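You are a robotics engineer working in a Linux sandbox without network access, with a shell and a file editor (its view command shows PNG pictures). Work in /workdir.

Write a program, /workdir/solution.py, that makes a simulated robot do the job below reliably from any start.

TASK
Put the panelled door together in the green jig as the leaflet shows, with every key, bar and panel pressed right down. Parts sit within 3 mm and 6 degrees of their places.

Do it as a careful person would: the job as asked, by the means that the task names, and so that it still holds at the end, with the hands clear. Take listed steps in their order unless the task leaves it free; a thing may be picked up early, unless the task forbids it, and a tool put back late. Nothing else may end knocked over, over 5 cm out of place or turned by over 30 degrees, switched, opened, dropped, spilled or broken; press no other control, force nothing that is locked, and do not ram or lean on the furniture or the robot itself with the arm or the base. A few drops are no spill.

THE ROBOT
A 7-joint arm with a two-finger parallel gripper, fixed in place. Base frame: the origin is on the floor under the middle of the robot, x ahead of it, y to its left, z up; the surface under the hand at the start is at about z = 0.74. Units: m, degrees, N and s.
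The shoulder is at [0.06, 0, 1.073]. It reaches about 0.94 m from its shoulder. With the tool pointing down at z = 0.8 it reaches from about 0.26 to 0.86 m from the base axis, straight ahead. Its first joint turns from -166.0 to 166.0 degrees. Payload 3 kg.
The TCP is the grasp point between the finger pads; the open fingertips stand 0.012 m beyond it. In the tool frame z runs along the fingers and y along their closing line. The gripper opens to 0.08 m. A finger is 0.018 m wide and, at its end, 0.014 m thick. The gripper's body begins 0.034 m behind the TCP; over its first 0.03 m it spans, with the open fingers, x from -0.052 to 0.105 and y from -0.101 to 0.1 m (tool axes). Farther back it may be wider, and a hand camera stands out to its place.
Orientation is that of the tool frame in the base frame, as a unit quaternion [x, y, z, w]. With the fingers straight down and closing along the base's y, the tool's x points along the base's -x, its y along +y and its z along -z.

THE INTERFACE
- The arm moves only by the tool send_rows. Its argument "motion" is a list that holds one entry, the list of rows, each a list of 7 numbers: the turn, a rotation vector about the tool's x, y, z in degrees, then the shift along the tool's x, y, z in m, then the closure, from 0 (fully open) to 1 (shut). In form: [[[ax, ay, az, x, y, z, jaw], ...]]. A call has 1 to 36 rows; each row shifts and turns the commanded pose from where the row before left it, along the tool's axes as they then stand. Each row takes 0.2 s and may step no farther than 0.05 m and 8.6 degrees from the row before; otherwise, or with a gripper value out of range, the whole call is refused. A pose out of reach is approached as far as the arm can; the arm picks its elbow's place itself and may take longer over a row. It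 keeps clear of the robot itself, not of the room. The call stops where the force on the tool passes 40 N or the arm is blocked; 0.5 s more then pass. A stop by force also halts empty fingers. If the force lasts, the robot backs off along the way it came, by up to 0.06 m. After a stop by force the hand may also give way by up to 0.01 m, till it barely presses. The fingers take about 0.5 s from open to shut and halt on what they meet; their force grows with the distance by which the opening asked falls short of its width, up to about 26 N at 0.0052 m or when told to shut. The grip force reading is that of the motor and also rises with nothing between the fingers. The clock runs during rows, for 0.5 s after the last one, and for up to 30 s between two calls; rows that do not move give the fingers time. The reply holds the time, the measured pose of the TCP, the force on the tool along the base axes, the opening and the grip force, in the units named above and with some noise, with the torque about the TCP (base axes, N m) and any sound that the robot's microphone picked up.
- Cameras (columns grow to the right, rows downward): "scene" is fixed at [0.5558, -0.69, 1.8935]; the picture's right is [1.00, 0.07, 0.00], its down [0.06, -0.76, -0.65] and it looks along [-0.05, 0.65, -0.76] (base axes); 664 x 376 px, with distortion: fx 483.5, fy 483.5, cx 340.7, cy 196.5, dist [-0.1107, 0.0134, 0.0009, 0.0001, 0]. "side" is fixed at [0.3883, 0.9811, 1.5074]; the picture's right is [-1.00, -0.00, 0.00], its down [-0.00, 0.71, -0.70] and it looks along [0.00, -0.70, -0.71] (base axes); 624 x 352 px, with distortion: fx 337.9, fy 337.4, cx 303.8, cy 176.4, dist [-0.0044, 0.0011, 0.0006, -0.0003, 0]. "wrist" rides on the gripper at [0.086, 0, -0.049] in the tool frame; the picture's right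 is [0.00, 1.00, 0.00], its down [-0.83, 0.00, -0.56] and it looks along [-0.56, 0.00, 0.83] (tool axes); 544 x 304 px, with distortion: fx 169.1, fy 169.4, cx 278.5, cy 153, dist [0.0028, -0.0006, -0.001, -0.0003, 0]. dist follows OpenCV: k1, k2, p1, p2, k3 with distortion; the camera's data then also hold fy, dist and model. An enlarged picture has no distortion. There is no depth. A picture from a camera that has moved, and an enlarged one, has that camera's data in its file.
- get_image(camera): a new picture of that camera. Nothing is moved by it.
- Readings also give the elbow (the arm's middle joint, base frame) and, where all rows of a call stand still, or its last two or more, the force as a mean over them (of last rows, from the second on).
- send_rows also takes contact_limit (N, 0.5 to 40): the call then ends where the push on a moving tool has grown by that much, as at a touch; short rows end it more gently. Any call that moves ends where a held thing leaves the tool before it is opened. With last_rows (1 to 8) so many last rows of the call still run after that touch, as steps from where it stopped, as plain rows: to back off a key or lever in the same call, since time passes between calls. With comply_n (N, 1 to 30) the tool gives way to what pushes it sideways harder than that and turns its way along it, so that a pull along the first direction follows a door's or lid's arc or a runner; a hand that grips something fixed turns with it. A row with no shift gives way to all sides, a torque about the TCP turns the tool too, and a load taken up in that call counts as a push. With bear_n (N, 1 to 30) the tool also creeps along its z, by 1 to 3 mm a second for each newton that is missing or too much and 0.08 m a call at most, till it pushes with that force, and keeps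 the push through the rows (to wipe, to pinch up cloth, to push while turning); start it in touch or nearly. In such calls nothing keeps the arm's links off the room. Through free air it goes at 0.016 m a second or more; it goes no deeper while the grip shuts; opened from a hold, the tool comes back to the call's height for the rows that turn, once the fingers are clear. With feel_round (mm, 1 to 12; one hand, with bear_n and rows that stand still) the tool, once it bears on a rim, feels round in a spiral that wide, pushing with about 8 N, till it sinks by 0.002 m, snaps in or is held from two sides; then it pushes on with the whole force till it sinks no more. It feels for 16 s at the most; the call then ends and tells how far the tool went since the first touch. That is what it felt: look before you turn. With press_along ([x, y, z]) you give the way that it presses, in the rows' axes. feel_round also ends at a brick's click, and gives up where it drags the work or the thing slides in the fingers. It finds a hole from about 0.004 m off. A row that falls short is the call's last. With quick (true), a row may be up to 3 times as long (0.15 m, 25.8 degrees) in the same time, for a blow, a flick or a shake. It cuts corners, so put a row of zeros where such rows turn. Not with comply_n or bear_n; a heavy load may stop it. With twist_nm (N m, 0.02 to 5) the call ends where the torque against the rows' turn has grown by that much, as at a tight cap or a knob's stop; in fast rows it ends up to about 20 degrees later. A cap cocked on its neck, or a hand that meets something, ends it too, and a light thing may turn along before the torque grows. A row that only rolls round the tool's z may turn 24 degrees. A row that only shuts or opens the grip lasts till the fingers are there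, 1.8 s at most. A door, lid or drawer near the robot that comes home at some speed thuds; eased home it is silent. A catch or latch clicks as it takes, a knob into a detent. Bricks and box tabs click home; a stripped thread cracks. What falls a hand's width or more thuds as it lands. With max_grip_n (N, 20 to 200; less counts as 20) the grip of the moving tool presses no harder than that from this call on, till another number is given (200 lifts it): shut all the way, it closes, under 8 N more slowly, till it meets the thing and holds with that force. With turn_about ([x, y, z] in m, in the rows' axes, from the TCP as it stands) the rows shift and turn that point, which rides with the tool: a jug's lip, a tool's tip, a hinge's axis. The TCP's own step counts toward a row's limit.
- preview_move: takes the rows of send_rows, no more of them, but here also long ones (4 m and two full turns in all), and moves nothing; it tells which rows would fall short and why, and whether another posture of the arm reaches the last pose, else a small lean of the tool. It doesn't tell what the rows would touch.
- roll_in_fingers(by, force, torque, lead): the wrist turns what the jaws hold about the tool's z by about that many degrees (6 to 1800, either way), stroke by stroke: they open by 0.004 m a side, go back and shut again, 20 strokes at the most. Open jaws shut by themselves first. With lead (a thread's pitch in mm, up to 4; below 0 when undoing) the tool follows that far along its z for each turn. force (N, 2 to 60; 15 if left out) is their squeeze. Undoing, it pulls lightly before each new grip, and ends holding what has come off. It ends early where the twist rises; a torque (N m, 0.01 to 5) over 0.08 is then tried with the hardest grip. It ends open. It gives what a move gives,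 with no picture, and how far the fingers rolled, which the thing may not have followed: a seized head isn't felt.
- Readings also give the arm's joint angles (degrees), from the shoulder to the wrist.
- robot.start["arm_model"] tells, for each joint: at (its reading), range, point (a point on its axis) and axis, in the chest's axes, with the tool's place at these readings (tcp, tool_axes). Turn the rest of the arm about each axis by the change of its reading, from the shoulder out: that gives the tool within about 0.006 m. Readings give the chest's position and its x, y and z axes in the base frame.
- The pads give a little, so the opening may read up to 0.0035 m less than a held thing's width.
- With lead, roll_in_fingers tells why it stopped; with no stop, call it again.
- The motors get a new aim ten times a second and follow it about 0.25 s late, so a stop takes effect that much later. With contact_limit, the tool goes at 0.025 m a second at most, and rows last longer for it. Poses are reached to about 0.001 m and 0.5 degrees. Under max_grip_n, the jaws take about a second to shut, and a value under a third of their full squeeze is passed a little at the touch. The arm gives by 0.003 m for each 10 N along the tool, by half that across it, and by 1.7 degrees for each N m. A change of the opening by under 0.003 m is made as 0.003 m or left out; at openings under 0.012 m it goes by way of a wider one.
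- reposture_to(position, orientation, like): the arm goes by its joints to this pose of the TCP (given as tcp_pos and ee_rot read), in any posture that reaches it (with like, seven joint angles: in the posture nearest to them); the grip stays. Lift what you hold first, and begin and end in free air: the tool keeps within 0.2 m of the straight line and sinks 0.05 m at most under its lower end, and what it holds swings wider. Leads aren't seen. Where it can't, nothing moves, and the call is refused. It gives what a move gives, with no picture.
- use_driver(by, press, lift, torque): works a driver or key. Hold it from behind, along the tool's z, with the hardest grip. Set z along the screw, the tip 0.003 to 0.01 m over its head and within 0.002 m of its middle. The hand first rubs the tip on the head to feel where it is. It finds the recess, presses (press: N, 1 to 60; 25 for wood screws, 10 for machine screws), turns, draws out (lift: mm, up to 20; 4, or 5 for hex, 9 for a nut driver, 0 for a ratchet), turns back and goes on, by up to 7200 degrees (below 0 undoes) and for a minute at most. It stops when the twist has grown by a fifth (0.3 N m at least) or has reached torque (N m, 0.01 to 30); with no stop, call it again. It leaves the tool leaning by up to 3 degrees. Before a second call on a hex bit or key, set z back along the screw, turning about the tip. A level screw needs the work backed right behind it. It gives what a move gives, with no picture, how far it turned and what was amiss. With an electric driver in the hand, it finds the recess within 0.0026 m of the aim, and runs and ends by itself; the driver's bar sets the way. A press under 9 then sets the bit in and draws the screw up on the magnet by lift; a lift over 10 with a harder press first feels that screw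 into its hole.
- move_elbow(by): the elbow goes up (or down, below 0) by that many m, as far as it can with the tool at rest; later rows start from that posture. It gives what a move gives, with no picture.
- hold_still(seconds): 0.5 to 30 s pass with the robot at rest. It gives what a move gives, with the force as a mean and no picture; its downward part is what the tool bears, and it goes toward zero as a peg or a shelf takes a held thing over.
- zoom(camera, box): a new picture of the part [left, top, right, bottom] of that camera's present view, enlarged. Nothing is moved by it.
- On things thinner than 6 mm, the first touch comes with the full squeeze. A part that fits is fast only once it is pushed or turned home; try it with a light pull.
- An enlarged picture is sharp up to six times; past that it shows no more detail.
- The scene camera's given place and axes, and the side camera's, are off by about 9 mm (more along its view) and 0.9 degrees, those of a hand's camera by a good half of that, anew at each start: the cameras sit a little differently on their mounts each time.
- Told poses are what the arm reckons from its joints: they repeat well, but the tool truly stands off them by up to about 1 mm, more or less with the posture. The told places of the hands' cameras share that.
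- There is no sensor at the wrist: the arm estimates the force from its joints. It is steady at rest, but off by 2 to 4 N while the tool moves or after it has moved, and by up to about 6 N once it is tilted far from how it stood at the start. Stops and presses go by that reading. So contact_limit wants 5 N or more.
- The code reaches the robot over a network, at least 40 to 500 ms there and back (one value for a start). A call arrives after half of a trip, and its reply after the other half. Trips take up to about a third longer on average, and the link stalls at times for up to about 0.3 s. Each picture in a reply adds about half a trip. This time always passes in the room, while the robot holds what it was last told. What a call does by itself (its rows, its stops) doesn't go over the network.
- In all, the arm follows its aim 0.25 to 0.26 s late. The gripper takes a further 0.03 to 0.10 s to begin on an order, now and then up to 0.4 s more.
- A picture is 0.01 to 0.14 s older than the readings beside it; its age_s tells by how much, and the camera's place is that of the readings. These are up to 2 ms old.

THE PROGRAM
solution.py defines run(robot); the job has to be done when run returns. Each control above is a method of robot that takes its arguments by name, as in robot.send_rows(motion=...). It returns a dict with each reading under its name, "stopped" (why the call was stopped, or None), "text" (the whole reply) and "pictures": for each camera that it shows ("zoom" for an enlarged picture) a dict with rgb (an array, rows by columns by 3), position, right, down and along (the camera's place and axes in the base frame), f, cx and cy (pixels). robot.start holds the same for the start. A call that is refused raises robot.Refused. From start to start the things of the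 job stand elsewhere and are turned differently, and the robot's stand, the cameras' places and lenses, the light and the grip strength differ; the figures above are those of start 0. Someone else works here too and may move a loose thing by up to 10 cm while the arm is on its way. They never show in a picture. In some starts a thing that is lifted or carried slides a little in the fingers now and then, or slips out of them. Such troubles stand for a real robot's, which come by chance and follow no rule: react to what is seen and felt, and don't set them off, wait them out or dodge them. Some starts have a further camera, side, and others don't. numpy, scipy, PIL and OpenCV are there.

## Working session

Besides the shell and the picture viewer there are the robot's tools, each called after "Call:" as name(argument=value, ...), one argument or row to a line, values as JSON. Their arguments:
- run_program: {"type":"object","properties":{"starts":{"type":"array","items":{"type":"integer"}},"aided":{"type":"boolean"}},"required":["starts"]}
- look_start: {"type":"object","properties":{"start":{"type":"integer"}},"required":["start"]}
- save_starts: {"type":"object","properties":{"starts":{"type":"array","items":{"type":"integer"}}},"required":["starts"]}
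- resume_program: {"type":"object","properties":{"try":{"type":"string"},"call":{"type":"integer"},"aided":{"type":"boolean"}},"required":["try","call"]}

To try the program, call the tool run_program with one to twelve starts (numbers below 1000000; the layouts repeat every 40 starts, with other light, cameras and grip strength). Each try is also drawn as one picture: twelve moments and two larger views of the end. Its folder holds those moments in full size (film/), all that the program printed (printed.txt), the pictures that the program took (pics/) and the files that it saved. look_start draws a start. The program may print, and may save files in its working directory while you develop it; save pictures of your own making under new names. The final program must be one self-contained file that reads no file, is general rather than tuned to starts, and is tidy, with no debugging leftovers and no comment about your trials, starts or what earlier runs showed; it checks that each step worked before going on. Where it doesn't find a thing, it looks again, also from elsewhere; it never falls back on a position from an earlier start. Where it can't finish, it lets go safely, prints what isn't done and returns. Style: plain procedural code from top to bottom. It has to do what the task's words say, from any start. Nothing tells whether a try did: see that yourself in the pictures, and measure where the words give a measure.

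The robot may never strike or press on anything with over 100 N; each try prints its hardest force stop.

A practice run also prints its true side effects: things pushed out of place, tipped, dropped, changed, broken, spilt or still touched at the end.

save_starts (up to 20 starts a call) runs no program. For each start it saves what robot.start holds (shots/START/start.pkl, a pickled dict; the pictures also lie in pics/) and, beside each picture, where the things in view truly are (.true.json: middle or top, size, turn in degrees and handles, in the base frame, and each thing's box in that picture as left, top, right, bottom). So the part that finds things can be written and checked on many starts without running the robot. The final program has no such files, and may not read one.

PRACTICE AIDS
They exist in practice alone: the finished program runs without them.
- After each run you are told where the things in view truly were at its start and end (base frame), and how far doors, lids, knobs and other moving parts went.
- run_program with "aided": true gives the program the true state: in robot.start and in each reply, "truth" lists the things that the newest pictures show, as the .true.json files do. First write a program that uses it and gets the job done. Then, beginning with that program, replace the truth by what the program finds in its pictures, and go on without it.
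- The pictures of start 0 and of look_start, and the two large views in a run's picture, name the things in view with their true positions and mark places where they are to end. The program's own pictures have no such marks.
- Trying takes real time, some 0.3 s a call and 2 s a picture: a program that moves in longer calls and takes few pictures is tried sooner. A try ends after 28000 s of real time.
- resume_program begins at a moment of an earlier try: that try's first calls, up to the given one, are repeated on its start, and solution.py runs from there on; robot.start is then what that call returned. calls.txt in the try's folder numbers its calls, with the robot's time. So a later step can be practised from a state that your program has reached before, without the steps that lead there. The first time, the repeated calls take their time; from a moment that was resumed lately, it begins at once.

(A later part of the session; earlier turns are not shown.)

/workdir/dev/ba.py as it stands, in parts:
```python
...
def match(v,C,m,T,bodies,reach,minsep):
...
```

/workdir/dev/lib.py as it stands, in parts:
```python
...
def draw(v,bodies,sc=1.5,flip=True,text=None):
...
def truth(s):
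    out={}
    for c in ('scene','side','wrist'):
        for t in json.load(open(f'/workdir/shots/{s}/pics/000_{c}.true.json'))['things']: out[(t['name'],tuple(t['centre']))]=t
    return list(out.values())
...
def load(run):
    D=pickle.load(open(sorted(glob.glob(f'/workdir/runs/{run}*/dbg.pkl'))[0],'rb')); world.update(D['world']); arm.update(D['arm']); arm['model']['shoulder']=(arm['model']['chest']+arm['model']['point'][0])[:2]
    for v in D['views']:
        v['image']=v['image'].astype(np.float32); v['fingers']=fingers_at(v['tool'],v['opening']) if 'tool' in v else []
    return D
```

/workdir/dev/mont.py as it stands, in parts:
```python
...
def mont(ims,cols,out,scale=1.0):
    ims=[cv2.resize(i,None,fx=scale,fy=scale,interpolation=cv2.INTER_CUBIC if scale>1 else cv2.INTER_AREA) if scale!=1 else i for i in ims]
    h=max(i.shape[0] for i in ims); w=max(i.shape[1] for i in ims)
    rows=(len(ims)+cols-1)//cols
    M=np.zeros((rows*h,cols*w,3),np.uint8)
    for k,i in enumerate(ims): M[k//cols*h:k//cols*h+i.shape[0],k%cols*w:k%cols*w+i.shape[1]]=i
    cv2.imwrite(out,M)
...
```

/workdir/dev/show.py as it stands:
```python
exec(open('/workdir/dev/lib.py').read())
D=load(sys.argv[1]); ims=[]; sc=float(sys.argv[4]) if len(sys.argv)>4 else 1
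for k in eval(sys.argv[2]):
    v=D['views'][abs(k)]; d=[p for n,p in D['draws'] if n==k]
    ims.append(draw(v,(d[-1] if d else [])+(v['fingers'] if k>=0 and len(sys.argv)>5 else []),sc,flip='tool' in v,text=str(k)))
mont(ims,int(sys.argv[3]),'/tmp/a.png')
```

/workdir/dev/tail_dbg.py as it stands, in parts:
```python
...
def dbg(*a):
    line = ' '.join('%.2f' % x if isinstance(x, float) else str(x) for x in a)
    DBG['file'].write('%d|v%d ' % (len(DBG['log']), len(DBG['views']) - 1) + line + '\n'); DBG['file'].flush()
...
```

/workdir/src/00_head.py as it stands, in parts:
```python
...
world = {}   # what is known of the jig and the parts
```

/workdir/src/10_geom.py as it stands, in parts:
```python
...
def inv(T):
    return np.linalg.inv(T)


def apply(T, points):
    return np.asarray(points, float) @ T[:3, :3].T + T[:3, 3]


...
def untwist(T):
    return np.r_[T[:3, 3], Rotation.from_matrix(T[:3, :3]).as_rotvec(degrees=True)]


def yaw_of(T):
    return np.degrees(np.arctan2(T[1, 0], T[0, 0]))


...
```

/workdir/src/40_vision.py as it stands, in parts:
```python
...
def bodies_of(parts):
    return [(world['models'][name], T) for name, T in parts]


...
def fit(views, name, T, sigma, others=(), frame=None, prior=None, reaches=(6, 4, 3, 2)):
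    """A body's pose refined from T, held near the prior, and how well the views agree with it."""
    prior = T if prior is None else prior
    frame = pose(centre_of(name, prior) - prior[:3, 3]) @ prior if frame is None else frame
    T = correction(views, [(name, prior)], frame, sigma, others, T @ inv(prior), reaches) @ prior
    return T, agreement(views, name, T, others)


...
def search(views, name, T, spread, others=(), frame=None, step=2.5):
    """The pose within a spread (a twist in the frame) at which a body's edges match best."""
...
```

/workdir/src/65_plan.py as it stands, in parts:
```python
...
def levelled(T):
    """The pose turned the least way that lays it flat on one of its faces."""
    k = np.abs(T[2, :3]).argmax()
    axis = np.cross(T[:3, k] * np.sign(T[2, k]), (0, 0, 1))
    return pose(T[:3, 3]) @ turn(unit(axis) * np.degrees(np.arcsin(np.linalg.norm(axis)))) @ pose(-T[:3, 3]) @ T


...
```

View /workdir/runs/017_start32/film.png

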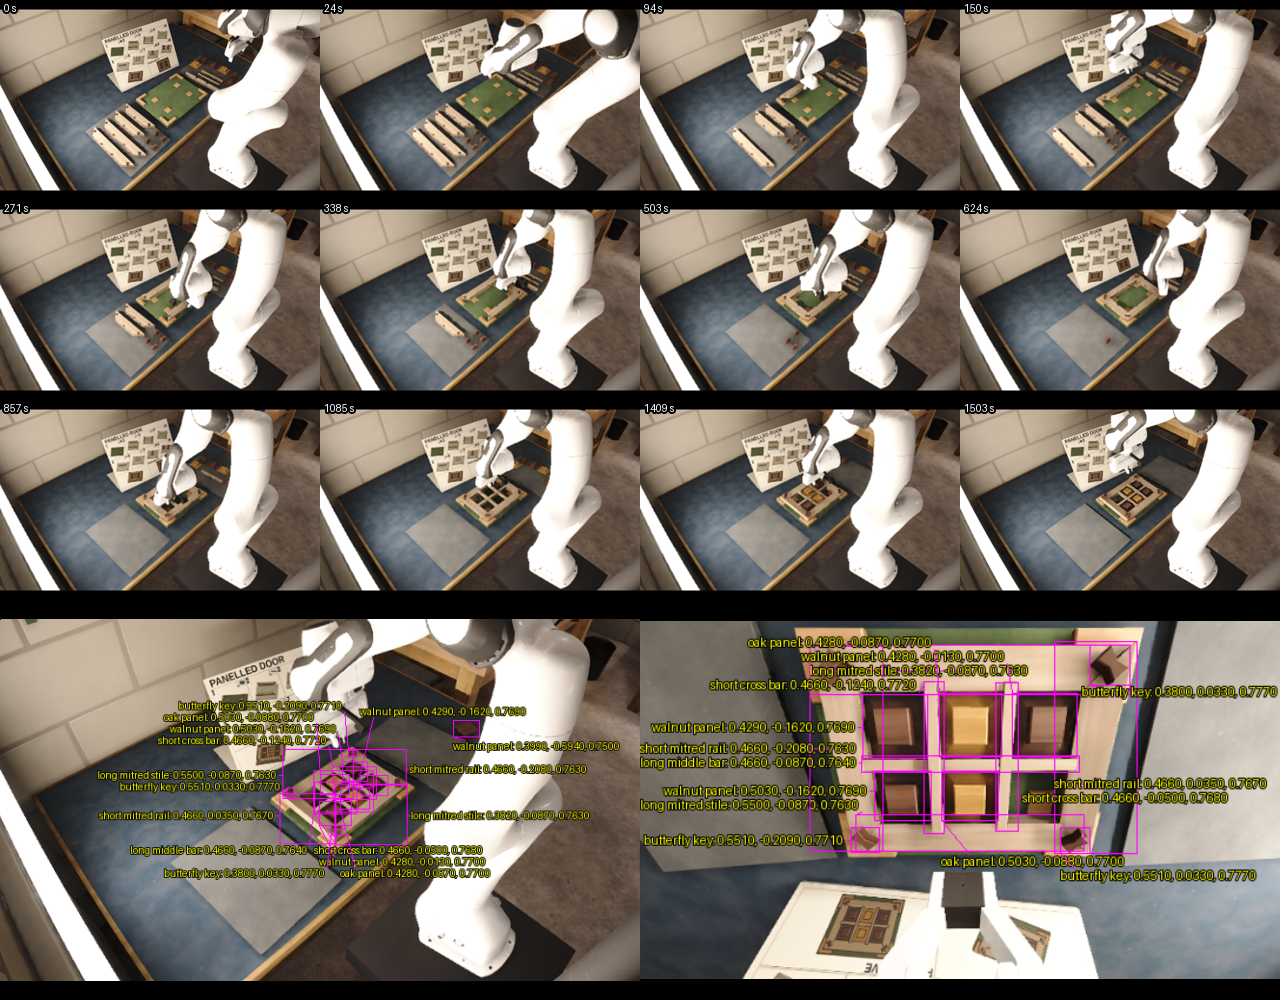

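```bash
cd /workdir && cat > dev/brief.sh <<'E'
#!/bin/bash
# short digest of a try
grep -v "steer\|rated\|roomiest\| feel [0-9]\|-- call\|TEXT\|door \[.*\]$\|last look\| grip \|REFUSED" runs/$1/dbg.txt | sed 's/  */ /g' | cut -c1-${2:-110}
E
chmod +x dev/brief.sh; grep -v "steer\|rated\|roomiest\|-- call\|TEXT\|REFUSED" runs/017_start32/dbg.txt | sed 's/  */ /g' | cut -c1-130 | sed -n '/cross bar (-37/,$p' | head -150
```

```text
307|v71 ===== cross bar (-37, 0, 5)
311|v73 examine cross bar [ 419.18 -349.37 746.65] 4.48 0.91 moved 2.39
311|v73 plan fit [-19. 0. 14.5 0. 180. 0. ] (12, 10)
314|v74 last look [ 419.27 -349.28 746.89] 4.36 0.70
317|v74 feel 15 short 0.85 [ 2.8 -0.1 2.4] stopped in row 5: the force on the tool 
318|v74 grip 11.50 [ 0.99 -0.12 -0.87 0. -0.03 -0.12] [ 2.9 -0.1 2. ]
321|v75 load [0.54 0.83 0.83] [ 0.15 -0.02 -1.43 -0.03 0.25 0.35]
323|v76 load [0.84 0.84 0.86] [ 0.06 -0.09 -0.07 0.01 0.02 0.08]
323|v76 door [-0.17 -0.3 0. -0. -0.01 0. ]
329|v76 feel 16.88 short 13.36 [1. 0.8 0.4] stopped in row 9: the force on the tool 
330|v76 STOP send_rows stopped in row 2: it sank and bears again, or is held from two sides; the commanded pose is now the measure
330|v76 feel round [-1. 0.6 -5.5] [0.8 0.1 3.4] stopped in row 2: it sank and bears again, or is held from two sides; the commande
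330|v76 left 5.98 [ 0.31 0.85 -5.98 0.11 -0.38 0.07]
331|v77 load [0.62 0.64 0.93] [ 0.63 0.41 -1.35 0.02 -1.69 -0.45]
331|v77 off [ 1. 1.97 10.79]
334|v78 load [0.7 0.7 0.61] [ 0.01 0.03 -0. -0. -0.01 -0. ]
334|v78 door [-0.16 0.69 0.06 0.02 0. -0.03]
337|v78 feel 18.49 short 4.77 [1.8 1. 1. ] stopped in row 13: the force on the tool
337|v78 left 2.29 [ 0.02 -0.01 -2.29 -0.08 -0.15 0.04]
338|v79 load [0.95 0.95 0.93] [ 0.03 -0.07 -0.06 0. 0.04 0.03]
338|v79 off [0.07 0.1 2.51]
343|v79 feel 29 short 14.45 [2.5 0.5 2.8] stopped in row 15: the force on the tool
347|v79 feel 29 short 15.05 [2.4 1. 2. ] stopped in row 16: the force on the tool
351|v79 feel 29 short 14.55 [ 1.5 -0.6 3.7] stopped in row 16: the force on the tool
352|v79 press [0.45 1.05 0.55]
355|v80 door [0.67 0.63 0.67 0.72 0.44 0.43 0.5 0.2 0.52 0.12] last [-0. 0.07 0. -0. -0. 0. ]
355|v80 ===== cross bar (37, 0, 5)
359|v82 examine cross bar [ 422.77 -389.27 746.32] 4.59 0.89 moved 2.69
359|v82 plan fit [-19. 0. 14.5 0. 180. 0. ] (12, 10)
362|v83 last look [ 423. -389.09 746.73] 4.38 0.71
365|v83 feel 15 short 0.82 [1.1 1.2 2.7] None
366|v83 grip 11.20 [ 0.63 -0.25 -0.74 0.02 0.01 -0.01] [1.8 0.5 5.1]
369|v84 load [0.82 0.81 0.9 ] [-0.28 -0.17 0.04 -0. -0.14 0.3 ]
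371|v85 load [0.86 0.83 0.88] [-0.14 -0.08 -0.02 0.02 -0. 0.07]
371|v85 door [-0.02 0.01 0.27 0.01 -0. -0.01]
376|v85 feel 17.45 short 0.19 [4.6 0.1 3.2] None
376|v85 left -1.25 [-1.58 -0.14 1.25 -0.09 -0.03 -0.08]
377|v86 load [0.88 0.45 0.88] [-0.02 0.04 0.02 -0. 0.01 -0.17]
377|v86 off [2.08 0.43 1.31]
382|v86 feel 29 short 14.48 [0.7 1.2 1.2] stopped in row 15: the force on the tool
386|v86 feel 29 short 15.08 [ 2.8 -0.2 0.6] stopped in row 16: the force on the tool
390|v86 feel 29 short 14.68 [0.7 1. 4.7] stopped in row 17: the force on the tool
391|v86 press [0.48 1.08 0.68]
394|v87 door [0.79 0.69 0.78 0.83 0.54 0.5 0.53 0.26 0.64 0.2 0.77] last [-0. -0.06 0. 0. -0. -0.19]
394|v87 ===== oak panel (0, 37, 5)
398|v89 examine oak panel [ 407.87 -499.15 747.68] 0.24 0.86 moved 0.98
398|v89 plan fit [ 0. 0. 23. 0. 180. 0.] (34, 10)
401|v90 last look [ 407.83 -499.31 747.51] 0.33 0.83
404|v90 feel 13.19 short 0.09 [2. 0.7 1. ] None
405|v90 grip 33.00 [-0.01 -0.7 -0.19 -0.23 -0.01 -0.09] [1.6 0.7 0.9]
408|v91 load [0.83 0.83 0.83] [ 0.25 -0.04 -0.12 -0.07 -0.08 -0.12]
410|v92 load [0.92 0.92 0.92] [ 0.11 -0.03 -0.05 0.02 0.09 0.06]
410|v92 door [-0.13 0.12 -0.07 0.01 0. -0. ]
413|v92 feel 12.81 short 0.42 [1.3 0.5 1.4] None
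413|v92 left 3.61 [-0.47 -0.02 -3.61 0.09 0.13 0.01]
414|v93 load [0.9 0.9 0.92] [ 0.09 0.01 -0.02 -0.01 0.14 -0. ]
414|v93 off [0.3 0.29 3.91]
419|v93 feel 29 short 14.46 [1.5 1.2 2.7] stopped in row 17: the force on the tool
420|v93 press [0.46]
422|v94 door [0.77 0.8 0.77 0.81 0.64 0.55 0.58 0.32 0.72 0.22 0.65 0.49] last [ 0.09 -0.01 0. -0. -0. 0.02]
422|v94 ===== oak panel (0, -37, 5)
426|v96 examine oak panel [ 567.33 -410.24 747.56] 0.45 0.82 moved 1.10
426|v96 plan fit [ 0. 0. 23. 0. 180. 0.] (34, 10)
429|v97 last look [ 567.25 -410.28 747.76] 0.21 0.92
432|v97 feel 13.35 short -0.06 [1.5 1. 0.5] None
433|v97 grip 33.00 [ 0.03 0.28 0.26 -0.22 -0.12 -0.23] [1.2 0.8 1.1]
436|v98 load [0.73 0.74 0.73] [ 0.16 -0.04 0.16 -0.02 0.14 -0.06]
438|v99 load [0.89 0.89 0.89] [ 0.01 -0.04 0.02 -0. -0.04 0.03]
438|v99 door [-0.14 -0.23 -0.02 0. -0.01 -0.02]
441|v99 feel 12.56 short 0.02 [2.8 0.5 1.9] None
441|v99 left 3.46 [-0.05 0.17 -3.46 -0.11 0.01 0.21]
442|v100 load [0.89 0.89 0.91] [ 0.05 0.02 -0.02 -0.01 0.09 0. ]
442|v100 off [0.4 0.53 3.55]
447|v100 feel 29 short 14.36 [1.7 0.2 0.5] stopped in row 15: the force on the tool
448|v100 press [0.36]
450|v101 door [0.75 0.82 0.17 0.1 0.45 0.48 0.34 0.35 0.75 0.67 0.07 0.41 0.57] last [-0.01 -0.15 -0. -0. 0. 0.02]
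450|v101 ===== walnut panel (-74, 37, 5)
454|v103 examine walnut panel [ 316.54 -435.08 747.78] 0.16 0.77 moved 0.59
454|v103 plan fit [ 0. 0. 23. 0. 180. 0.] (34, 10)
457|v104 last look [ 316.62 -435.37 747.54] 0.07 0.80
460|v104 feel 13.14 short -0.44 [2.3 1. 1.2] None
461|v104 grip 33.00 [ 0.44 -0.19 0.34 -0.23 -0.01 -0.07] [2.2 1.1 1.1]
464|v105 load [0.86 0.86 0.86] [ 0.19 -0. 0.23 -0.03 -0.04 -0.07]
466|v106 load [0.85 0.85 0.85] [ 0.09 -0.04 -0.04 -0.02 0.11 -0.02]
466|v106 door [-0.34 0.16 0.05 -0. -0. 0. ]
469|v106 feel 13.03 short 6.66 [-0.7 -2.3 18.6] None
469|v106 left 9.63 [-0.32 -0.72 -9.63 -0.6 -0.03 -0.12]
470|v107 load [0.42 0.31 0.43] [-0.51 0.31 -0.42 -0.59 0.15 1.16]
470|v107 off [ 1.43 0.84 11.13]
473|v108 load [0.54 0.53 0.7 ] [ 0.7 -0.63 -0.68 -0.82 0.24 0.35]
473|v108 door [-0.29 -0.11 -0.02 -0. -0. 0.01]
476|v108 feel 12.61 short 8.92 [1.7 1. 0. ] stopped in row 9: the force on the tool 
477|v108 STOP send_rows stopped in row 2: it sank and bears again, or is held from two sides; the commanded pose is now the measur
477|v108 feel round [ -0.6 -2.2 -12.6] [ 1.9 -1.4 1.5] stopped in row 2: it sank and bears again, or is held from two sides; the c
477|v108 left -0.29 [ 0.67 -1.69 0.32 0.17 -0.08 0.82]
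478|v109 load [0.53 0.58 0.58] [-0.17 -0.08 -0.27 0.19 0.21 -0.31]
478|v109 off [0.54 1.78 0.28]
483|v109 feel 29 short 14.13 [1.8 1.1 3. ] stopped in row 17: the force on the tool
484|v109 press [0.13]
486|v110 door [0.32 0.7 0.69 0.31 0.54 0.46 0.39 0.28 0.79 0.67 0.13 0.47 0.44 0.18] last [ 0.01 -0.03 -0. -0. -0. -0. ]
486|v110 ===== walnut panel (-74, -37, 5)
490|v112 examine walnut panel [ 333.19 -505.84 747.54] 0.13 0.76 moved 0.42
490|v112 plan fit [ 0. 0. 23. 0. 180. 0.] (34, 10)
493|v113 last look [ 333.26 -506.04 747.42] 0.07 0.83
496|v113 feel 13.12 short -0.32 [0.8 0.1 0.8] None
497|v113 grip 33.00 [ 0.56 -0.01 0.12 0.01 -0.11 -0.06] [ 0.9 -0.1 0.6]
500|v114 load [0.86 0.87 0.87] [ 0.09 0.09 -0.12 -0.04 0.11 -0.13]
502|v115 load [0.71 0.7 0.7 ] [ 0.06 0.01 -0.04 0.01 0.07 -0.04]
502|v115 door [-0.15 0.01 -0.05 0. -0. -0.01]
508|v115 feel 11.65 short 7.10 [ 0.8 -0.4 3.7] stopped in row 8: the force on the tool 
509|v115 STOP send_rows stopped in row 2: it sank and bears again, or is held from two sides; the commanded pose is now the measur
509|v115 feel round [ 0.4 -2.1 -9.7] [-0.5 0.7 3.7] stopped in row 2: it sank and bears again, or is held from two sides; the comm
509|v115 left 0.75 [-0.14 -2.41 -0.75 4.69 -0.06 -0.47]
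510|v116 load [0.23 0.34 0.57] [ 0.71 -0.31 -1.51 -1.77 0.48 1.04]
510|v116 off [1.2 3.86 4.17]
513|v117 load [0.51 0.53 0.58] [-0.24 -0.09 0.1 -0.16 -0. 0.14]
513|v117 door [-0.19 0.08 0.01 -0. -0.01 -0.01]
519|v117 feel 11.30 short 9.60 [ 1.7 -0.4 0.8] stopped in row 7: the force on the tool 
520|v117 STOP send_rows stopped in row 2: the force on the tool passed its limit at 40 N (the readings are from after the stop); t
520|v117 feel round [-0.5 -2.2 -7.6] [2.1 0.4 1.4] stopped in row 2: the force on the tool passed its limit at 40 N (the readings 
520|v117 left 5.70 [ 0.69 -2.54 -5.63 0.01 -0.13 0.72]
521|v118 load [0.59 0.59 0.6 ] [-0.03 -0.1 -0.01 -0.07 -0.01 -0.06]
521|v118 off [0.98 2.75 6.09]
524|v119 load [0.59 0.59 0.62] [-0.12 0.01 0.03 -0.03 -0.11 -0.16]
524|v119 door [-0.15 -0.23 -0.08 -0.01 -0.01 0. ]
529|v119 feel 12.68 short 10.35 [1.4 0. 0.7] stopped in row 8: the force on the tool 
530|v119 STOP send_rows stopped in row 2: it sank and bears again, or is held from two sides; the commanded pose is now the measur
530|v119 feel round [ -1.6 -2.1 -10.3] [-0.7 -0.5 5.1] stopped in row 2: it sank and bears again, or is held from two sides; the c
530|v119 left 3.38 [ 1.32 -2.94 -3.29 -4.57 0.31 0.41]
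531|v120 load [0.6 0.59 0.61] [ 0.07 0.04 -0.01 0.11 -0.31 -0.24]
531|v120 off [1.41 3.07 5.96]
536|v120 feel 29 short 15.13 [1.6 0.1 0.8] stopped in row 15: the force on the tool
537|v120 press [1.13]
539|v121 door [0.7 0.74 0.21 0.26 0.31 0.31 0.47 0.35 0.66 0.21 0.05 0.48 0.18 0.16 0.25] last [-0.04 -0.02 -0. 0. -0. -0. ]
539|v121 ===== walnut panel (74, 37, 5)
543|v123 examine walnut panel [ 482.35 -492.33 747.59] 0.21 0.80 moved 11.31
547|v125 examine walnut panel [ 482.4 -492.2 747.43] 0.09 0.82 moved 0.22
547|v125 plan fit [ 0. 0. 23. 0. 180. 0.] (34, 10)
550|v126 last look [ 482.47 -492.34 747.5 ] 0.13 0.78
553|v126 feel 13.07 short -0.10 [1. 0.1 1.1] None
554|v126 grip 33.00 [-0.26 0.32 0.1 0.12 -0.11 -0.03] [0.8 0.4 1.2]
557|v127 load [0.27 0.91 0.91] [ 0.19 0.07 3.1 -0.05 -0.3 -0.01]
559|v128 load [0.89 0.88 0.88] [ 0.1 0.02 -0.04 0.01 0.03 -0. ]
559|v128 door [ 0.17 0.18 0.07 0. 0. -0.01]
562|v128 feel 13.27 short 8.05 [0.8 1.4 1.3] stopped in row 9: the force on the tool 
563|v128 STOP send_rows stopped in row 2: it sank and bears again, or is held from two sides; the commanded pose is now the measur
563|v128 feel round [ -0.1 -2. -12. ] [1.3 0. 3.3] stopped in row 2: it sank and bears again, or is held from two sides; the comma
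563|v128 left -1.23 [-0.1 -1.89 1.23 1.36 0.06 -0.13]
564|v129 load [0.3 0.45 0.73] [ 0.87 -0.3 -1.97 -1.11 -0.92 0.63]
564|v129 off [0.97 2.24 1.53]
```

```bash
cd /workdir && export OMP_NUM_THREADS=1; grep -v "steer\|rated\|roomiest\|-- call\|TEXT\|REFUSED" runs/017_start32/dbg.txt | sed 's/  */ /g' | cut -c1-150 | sed -n '/^564.v129 off/,$p'; python dev/show.py 017_start32 "[80,-80,101,-101]" 2 1.5
```

```text
564|v129 off [0.97 2.24 1.53]
569|v129 feel 29 short 14.70 [0.1 0.4 2.5] stopped in row 16: the force on the tool
570|v129 press [0.7]
572|v130 door [0.79 0.73 0.81 0.19 0.55 0.31 0.58 0.18 0.7 0.64 0.57 0.47 0.45 0.19 0.45 0.53] last [ 0.07 -0.04 0. -0. 0. 0.03]
572|v130 ===== walnut panel (74, -37, 5)
576|v132 examine walnut panel [ 557.3 -485.46 747.04] 0.23 0.75 moved 1.21
576|v132 plan fit [ 0. 0. 23. 0. 180. 0.] (34, 10)
579|v133 last look [ 557.3 -485.45 747.06] 0.23 0.01
585|v136 examine walnut panel [ 528.37 -420.68 747.29] 0.18 0.76 moved 0.74
585|v136 plan fit [ 0. 0. 23. 0. 180. 0.] (34, 10)
588|v137 last look [ 528.26 -420.69 747.35] 0.15 0.89
591|v137 feel 13.15 short 0.35 [2.6 1.1 2.2] None
592|v137 grip 33.00 [ 0.22 0.41 -0.55 0.01 -0.11 -0.03] [2.5 1.1 1.9]
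595|v138 load [0.86 0.86 0.87] [-0.15 0.08 -0.15 -0.02 -0.03 -0.11]
597|v139 load [0.85 0.86 0.85] [ 0.08 0.01 -0.06 0. 0.01 -0.03]
597|v139 door [ 0.64 0.1 0.27 0. -0. 0. ]
600|v139 feel 12.19 short -0.51 [ 1. -0.1 1.7] None
600|v139 left 3.29 [-0.22 -0.09 -3.29 -0.1 0.1 0.1 ]
601|v140 load [0.8 0.82 0.79] [ 0.07 -0.02 -0.06 -0.01 0.17 0.05]
601|v140 off [0.37 0.14 3.65]
606|v140 feel 29 short 14.70 [ 1.4 -0.5 1.8] stopped in row 16: the force on the tool
607|v140 press [0.7]
609|v141 door [0.81 0.66 0.08 0.37 0.2 0.15 0.31 0.16 0.51 0.31 0.08 0.34 0.17 0.16 0.18 0.48 0.4 ] last [ 0. -0.13 0. 0. 0. 0.01]
```

View /tmp/a.png

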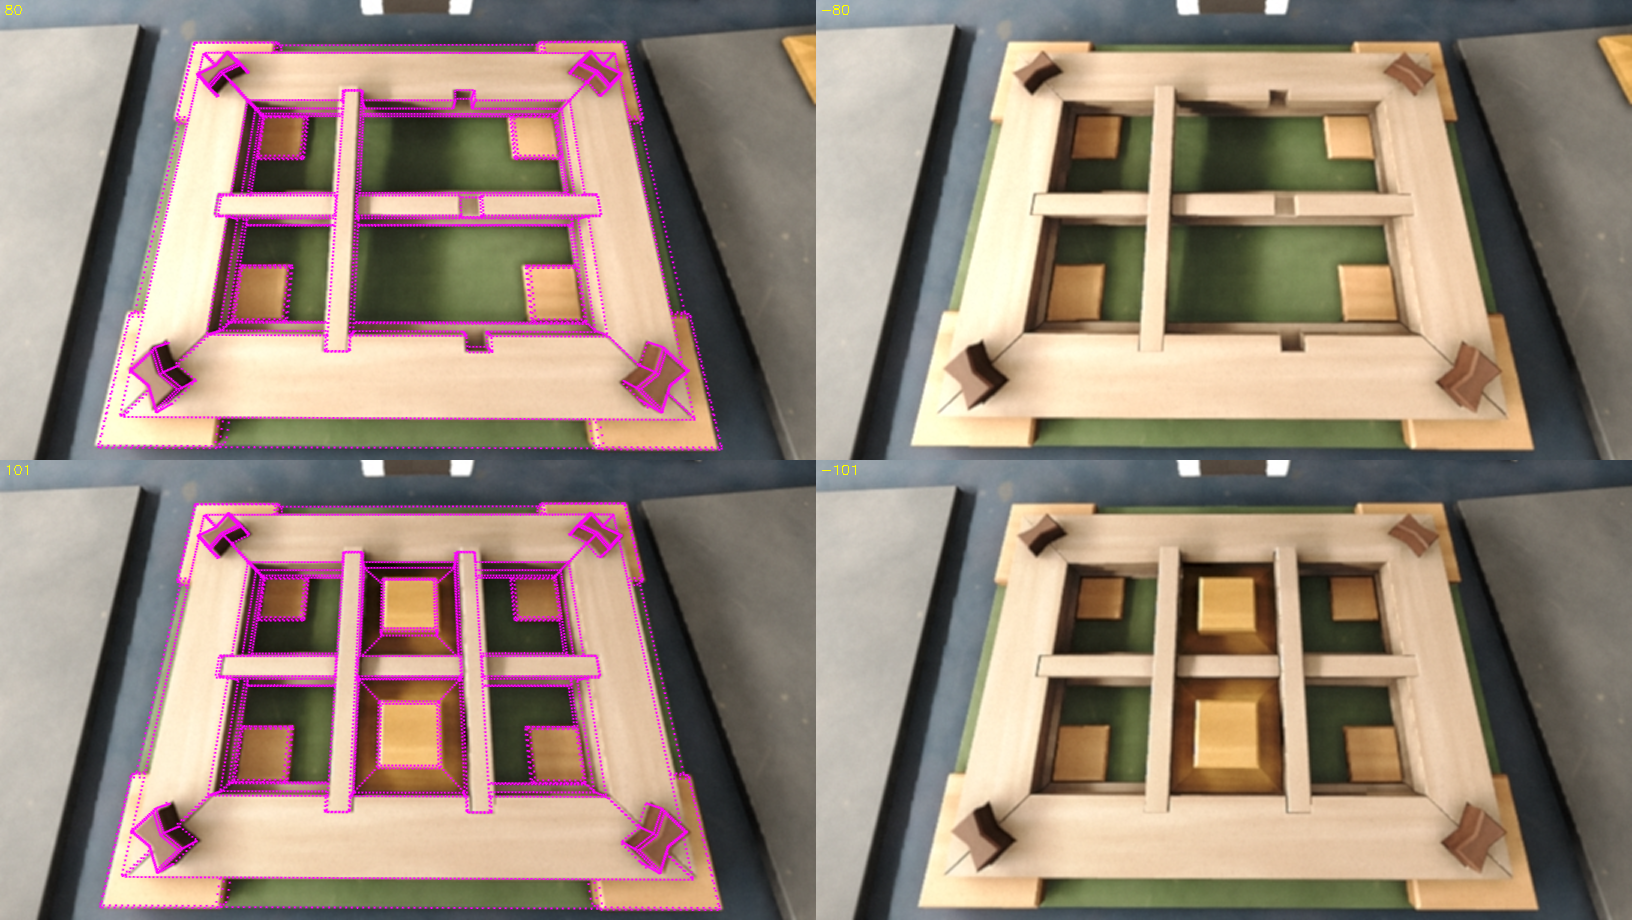

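```bash
cd /workdir && export OMP_NUM_THREADS=1; python dev/show.py 017_start32 "[-110,-121,-130,-141]" 2 1.5; cp /tmp/a.png /tmp/b.png; python dev/show.py 017_start32 "[106,107,115,116,133,134]" 3 1
```

```text
(no output)
```

View /tmp/b.png

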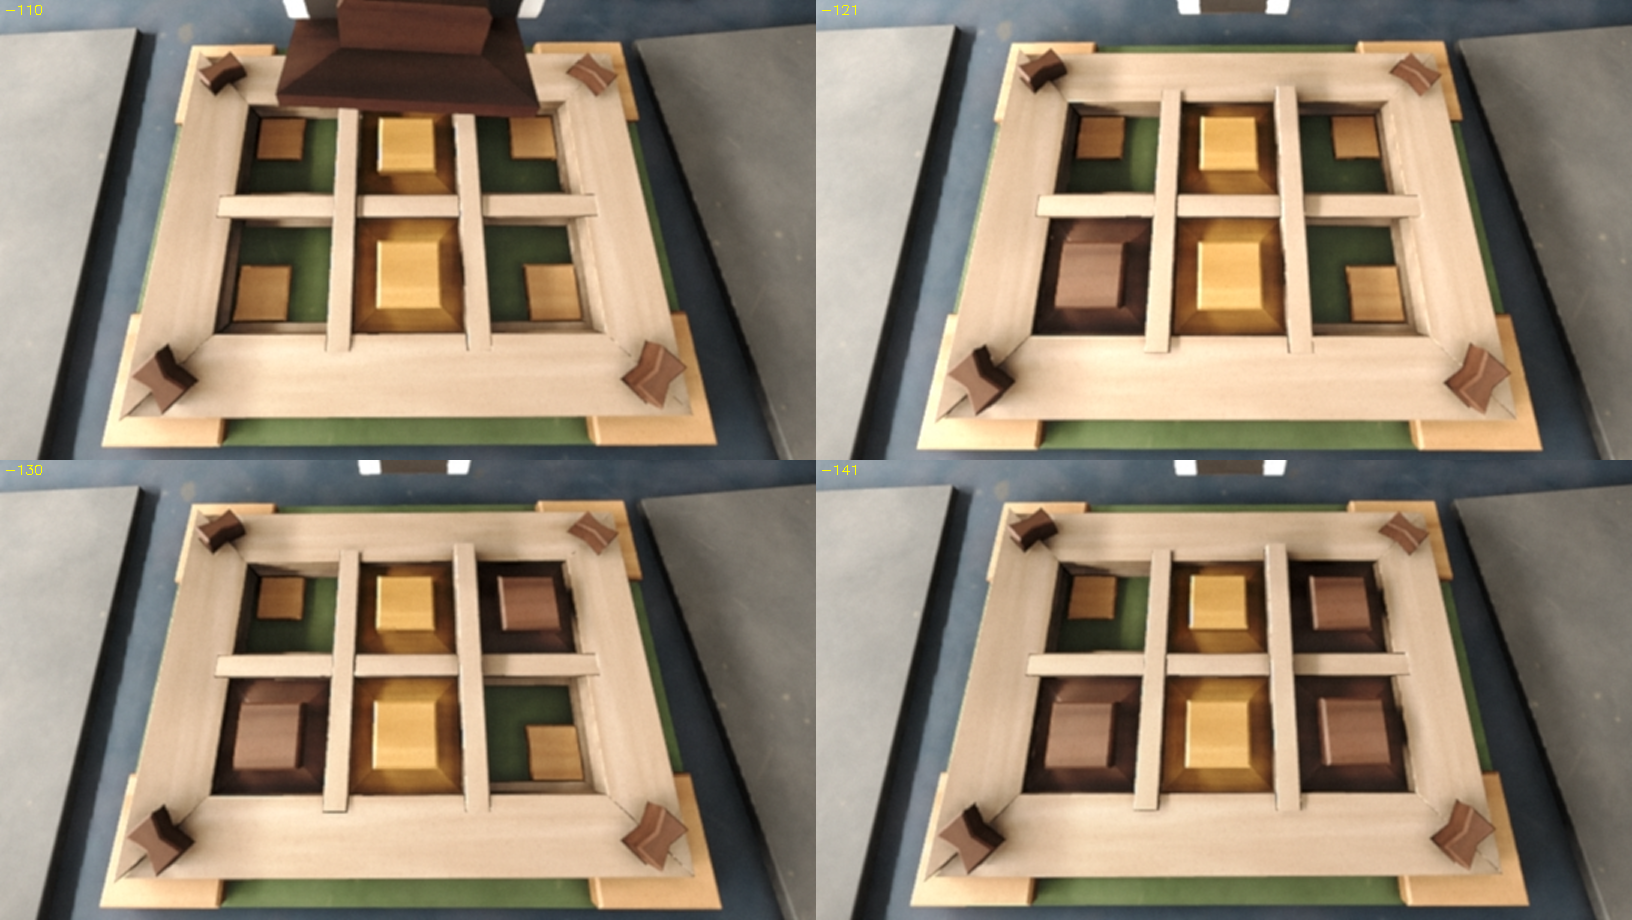

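View /tmp/a.png

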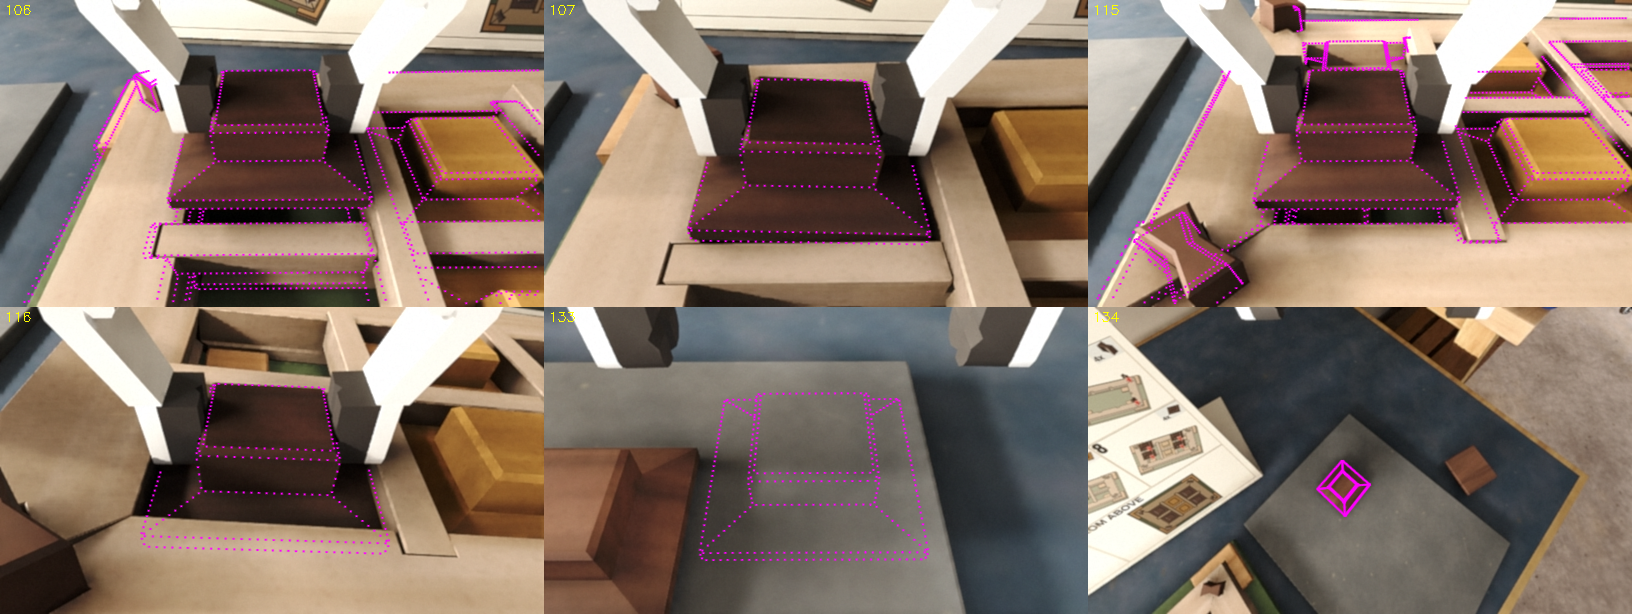

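```bash
cd /workdir && export OMP_NUM_THREADS=1; cat > /tmp/q.py <<'E'
exec(open('/workdir/dev/lib.py').read())
D=load('017_start32'); J=world['jig']; print(J[:3,3],yaw_of(J))
for k in range(475,490):
    c,a,o=D['log'][k]
    if c!='zoom' and not isinstance(o,str): print(k,c,len(a['motion'][0]) if 'motion' in a else '',round(a['motion'][0][-1][6],2) if 'motion' in a else '', (apply(inv(J),np.array(o['tcp_pos'])*1000)).round(1),o['opening'],o['grasp_force'],o['contact_force'],str(o['stopped'])[:50])
import re
for l in open('/workdir/runs/017_start32/dbg.txt'):
    m=re.match(r'(\d+)\|v(\d+) door (\[.*\]) last',l)
    if m:
        n=int(m[2]); v=D['views'][n]; parts=[p for k,p in D['draws'] if k==n][0]
        T=search([v],'jig',J,(4,4,0,0,0,1),bodies_of(parts[1:]),step=1.)
        T,a=fit([v],'jig',T,(3,3,0.1,0.02,0.02,1),bodies_of(parts[1:]),prior=J,reaches=(3,2))
        print(n,len(parts)-1,'%.2f'%a,untwist(inv(J)@T)[[0,1,2,5]],'rails',[round((inv(J)@S)[0,3],1) for nm,S in parts if nm in('rail','cross bar')])
E
timeout 300 python /tmp/q.py; python - <<'E'
import json
print([ (t['name'],t['centre']) for t in json.load(open('/workdir/shots/32/pics/000_scene.true.json'))['things'] if 'jig' in t['name']], json.load(open('/workdir/shots/32/pics/000_scene.true.json')).keys())
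E
```

```text
[465.13 -89.52 753.64] -90.20739269707863
475 send_rows 9 1.0 [-75.3  37.   39. ] 0.0333 35.9 [1.7, 1.0, 0.0] stopped in row 9: the force on the tool changed by
476 send_rows 2 1.0 [-73.1  36.4  26.4] 0.033 35.5 [1.9, -1.4, 1.5] stopped in row 2: it sank and bears again, or is h
478 send_rows 1 0.5 [-73.1  36.5  26.8] 0.0365 0.0 [3.4, -0.9, 2.1] None
479 send_rows 3 0.5 [-73.6  36.5  40.5] 0.0371 0.1 [1.8, 1.9, -5.0] None
480 send_rows 2 0.5 [-73.8  36.6  50. ] 0.0374 0.2 [1.3, 0.2, -4.3] None
481 send_rows 4 1.0 [-73.9  37.5  51.4] 0.0333 36.3 [1.1, 0.3, -0.2] None
482 send_rows 17 1.0 [-73.   37.7  37.1] 0.0333 35.8 [1.8, 1.1, 3.0] stopped in row 17: the force on the tool changed b
483 send_rows 2 1.0 [-75.6  36.8  51.3] 0.0333 35.6 [0.6, 0.0, -0.5] None
484 reposture_to   [  3.3  36.6 162.9] 0.0333 35.7 [2.3, 1.0, 0.6] None
486 reposture_to   [ 437.9 -135.    99.4] 0.0333 36.1 [2.4, 1.5, 0.3] None
488 reposture_to   [ 427.8 -112.4  100.3] 0.0333 36.1 [1.4, -0.1, 1.1] None
14 1 0.86 [ 0.23  0.3  -0.01  0.04] rails []
21 2 0.85 [-0.03 -0.06  0.02  0.02] rails []
28 3 0.87 [-0.14  0.11 -0.01  0.03] rails [np.float64(121.3)]
35 4 0.93 [-0.21 -0.01 -0.04  0.01] rails [np.float64(121.2), np.float64(-120.9)]
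42 5 0.92 [-0.05  0.09 -0.04  0.02] rails [np.float64(121.4), np.float64(-120.9)]
49 6 0.93 [-0.06  0.02 -0.02  0.05] rails [np.float64(121.4), np.float64(-121.0)]
56 7 0.93 [-0.    0.2  -0.02  0.04] rails [np.float64(121.5), np.float64(-121.0)]
63 8 0.92 [ 0.14  0.1  -0.   -0.03] rails [np.float64(121.6), np.float64(-121.0)]
71 9 0.93 [-0.21  0.25 -0.02  0.01] rails [np.float64(121.5), np.float64(-121.0)]
80 10 0.93 [-1.84  0.28 -0.03 -0.12] rails [np.float64(120.5), np.float64(-122.3), np.float64(-37.0)]
87 11 0.91 [-1.57  0.1  -0.03 -0.14] rails [np.float64(120.1), np.float64(-122.3), np.float64(-37.0), np.float64(37.1)]
94 12 0.92 [-1.65  0.06 -0.01 -0.06] rails [np.float64(120.2), np.float64(-122.2), np.float64(-37.0), np.float64(37.1)]
101 13 0.91 [0.95 0.09 0.01 0.02] rails [np.float64(120.2), np.float64(-122.2), np.float64(-37.2), np.float64(37.1)]
110 14 0.82 [0.31 0.31 0.01 0.05] rails [np.float64(121.3), np.float64(-122.5), np.float64(-37.4), np.float64(37.1)]
121 15 0.91 [ 1.65  0.54 -0.    0.07] rails [np.float64(121.3), np.float64(-122.5), np.float64(-37.4), np.float64(37.1)]
130 16 0.92 [-0.25  0.46 -0.04  0.23] rails [np.float64(120.8), np.float64(-122.5), np.float64(-37.6), np.float64(37.5)]
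141 17 0.95 [-2.44  0.87 -0.02  0.12] rails [np.float64(120.8), np.float64(-122.8), np.float64(-37.7), np.float64(37.5)]
[] dict_keys(['time_s', 'things'])
```

```bash
cd /workdir && for s in 14 6 7 8 11 36 35 15 18 3 23; do echo "== $s"; grep "LOST\|plan shift\|plan None\|feel round\|press \[\|STOP\|examine" runs/017_start$s/dbg.txt | sed 's/  */ /g' | awk '{ if ($2=="press") {printf "%s%s%s ", $3,$4,$5} else if ($2=="examine") { if ($(NF-2)<0.6 || $NF>7 || $(NF-3)>6) printf "\n%s\n",$0 } else if ($2=="STOP") {} else printf "\n%s\n", substr($0,1,90)}' | grep -v '^$'; echo; done
```

```text
== 14
[0.7] [0.88] [0.81] [0.57] [0.82] [0.78] [0.9] [0.96] 
301|v72 LOST middle bar [48.17 3.43 39.65]
305|v74 examine middle bar [ 465.98 -206.18 773.91] 7.48 0.58 moved 17.99
309|v76 examine middle bar [ 467.27 -207.51 769.15] 8.26 0.69 moved 5.10
[0.790.90.68] [0.580.780.79] [0.70.690.6 [0.49] 
463|v105 LOST oak panel [339.41 85.34 38.7 ]
[0.79] [0.88] [0.97] 
556|v128 examine walnut panel [ 462.22 -556.03 747.27] 0.17 0.84 moved 12.64
[0.81] 
599|v138 LOST walnut panel [414.36 71.01 37.77]
[0.7] 

== 6
[-0.68] [-0.76] [-0.46] [-0.78] 
147|v37 examine key [157.42 269.4 752.14] 89.50 0.77 moved 13.29
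151|v39 examine key [157.55 269.3 751.98] 89.86 0.78 moved 0.27
151|v39 plan shift [-13.53 0. 12.47 0. 89.86 0. ] (np.float64(14.0), 8)
179|v43 examine key [307.8 469.49 759.93] 89.90 0.82 moved 3.78
179|v43 plan shift [-16.67 -0. 21.29 0. 136.1 0. ] (np.float64(14.0), 8)
[-0.37] [-0.59] 
270|v62 LOST key [-172.93 -79.73 37.5 ]
274|v64 examine key [288.63 284.56 747.33] 90.11 0.70 moved 25.61
278|v66 examine key [288.78 284.57 747.15] 89.88 0.67 moved 0.19
278|v66 plan shift [ 0.4 -9.02 12.5 2.79 -125.99 -125.99] (np.float64(25.0), 8)
297|v70 examine key [323.98 473.82 755.23] 89.79 0.70 moved 1.23
297|v70 plan shift [ 0. 11.74 21.22 101.36 101.36 -41.17] (np.float64(24.0), 8)
[-0.45] [-0.67] [-0.57-0.77-0.58] 

== 7
[0.51] [0.92] [0.69] [0.44] 
146|v37 examine key [257.11 143.55 740.56] 88.23 0.00 moved 23.72
152|v40 examine key [257.16 144.41 743.92] 86.81 0.00 moved 16.99

== 8
[-0.19] [0.08] 

== 11
[0.39] 
50|v16 examine stile [183.46 551.95 747.37] 11.95 0.89 moved 0.20

== 36
[0.59] [1.14] [0.52] 
123|v33 examine rail [430.03 190.52 740.84] 6.02 0.25 moved 14.46

== 35
[0.43] [0.05] [-0.07] [0.16] 

== 15
[-0.23] 
51|v16 examine stile [304.49 664.82 748.36] 9.04 0.86 moved 1.29
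[-0.13] [-0.12] [-0.44] 

== 18
[0.16] 

== 3
[0.14] 

== 23
19|v9 examine stile [390.6 402.65 743.48] 1.86 0.39 moved 5.94
23|v11 examine stile [389.66 401.82 745.43] 1.20 0.48 moved 2.27
```

```bash
cd /workdir && export OMP_NUM_THREADS=1; ls runs/017_start23/pics | head -8; ls runs/017_start23/pics | wc -l; cat > /tmp/q.py <<'E'
exec(open('/workdir/dev/lib.py').read())
D=load('017_start32'); ims=[]
for n in (72,73,74,76):
    v=D['views'][n]; name,T=[p for k,p in D['draws'] if k==n][0][0]
    L=levelled(T); 
    if n<75: L[2,3]=747.7; L,a=fit([D['views'][72],D['views'][73]],name,L,(3,3,.2,.01,.01,3)); print(a,L[:3,3],T[:3,3])
    ims+=[draw(v,[(name,L)],1.5),draw(v,[],1.5)]
mont(ims[:2]+ims[4:],2,'/tmp/a.png')
print([t for t in truth(32) if 'bar' in t['name']][:3])
E
timeout 200 python /tmp/q.py
```

```text
000_scene.json
000_scene.png
000_side.json
000_side.png
000_wrist.json
000_wrist.png
001_zoom.json
001_zoom.png
32
0.8177097753629078 [ 419.17 -349.96  747.63] [ 419.18 -349.37  746.65]
0.8177097753629078 [ 419.17 -349.96  747.63] [ 419.18 -349.37  746.65]
0.8180820060655305 [ 419.17 -349.96  747.63] [ 419.27 -349.28  746.89]
[{'name': 'short cross bar', 'centre': [0.419, -0.35, 0.754], 'size': [0.15, 0.012, 0.013], 'yaw': 5.0, 'tilt': 0, 'foot_top_z': [0.748, 0.761], 'box': [274, 123, 286, 187]}, {'name': 'short cross bar', 'centre': [0.423, -0.39, 0.754], 'size': [0.15, 0.012, 0.013], 'yaw': 5.0, 'tilt': 0, 'foot_top_z': [0.748, 0.761], 'box': [251, 124, 269, 188]}, {'name': 'long middle bar', 'centre': [0.435, -0.305, 0.757], 'size': [0.224, 0.02, 0.018], 'yaw': 5.0, 'tilt': 0, 'foot_top_z': [0.748, 0.766], 'box': [295, 112, 307, 204]}]
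```

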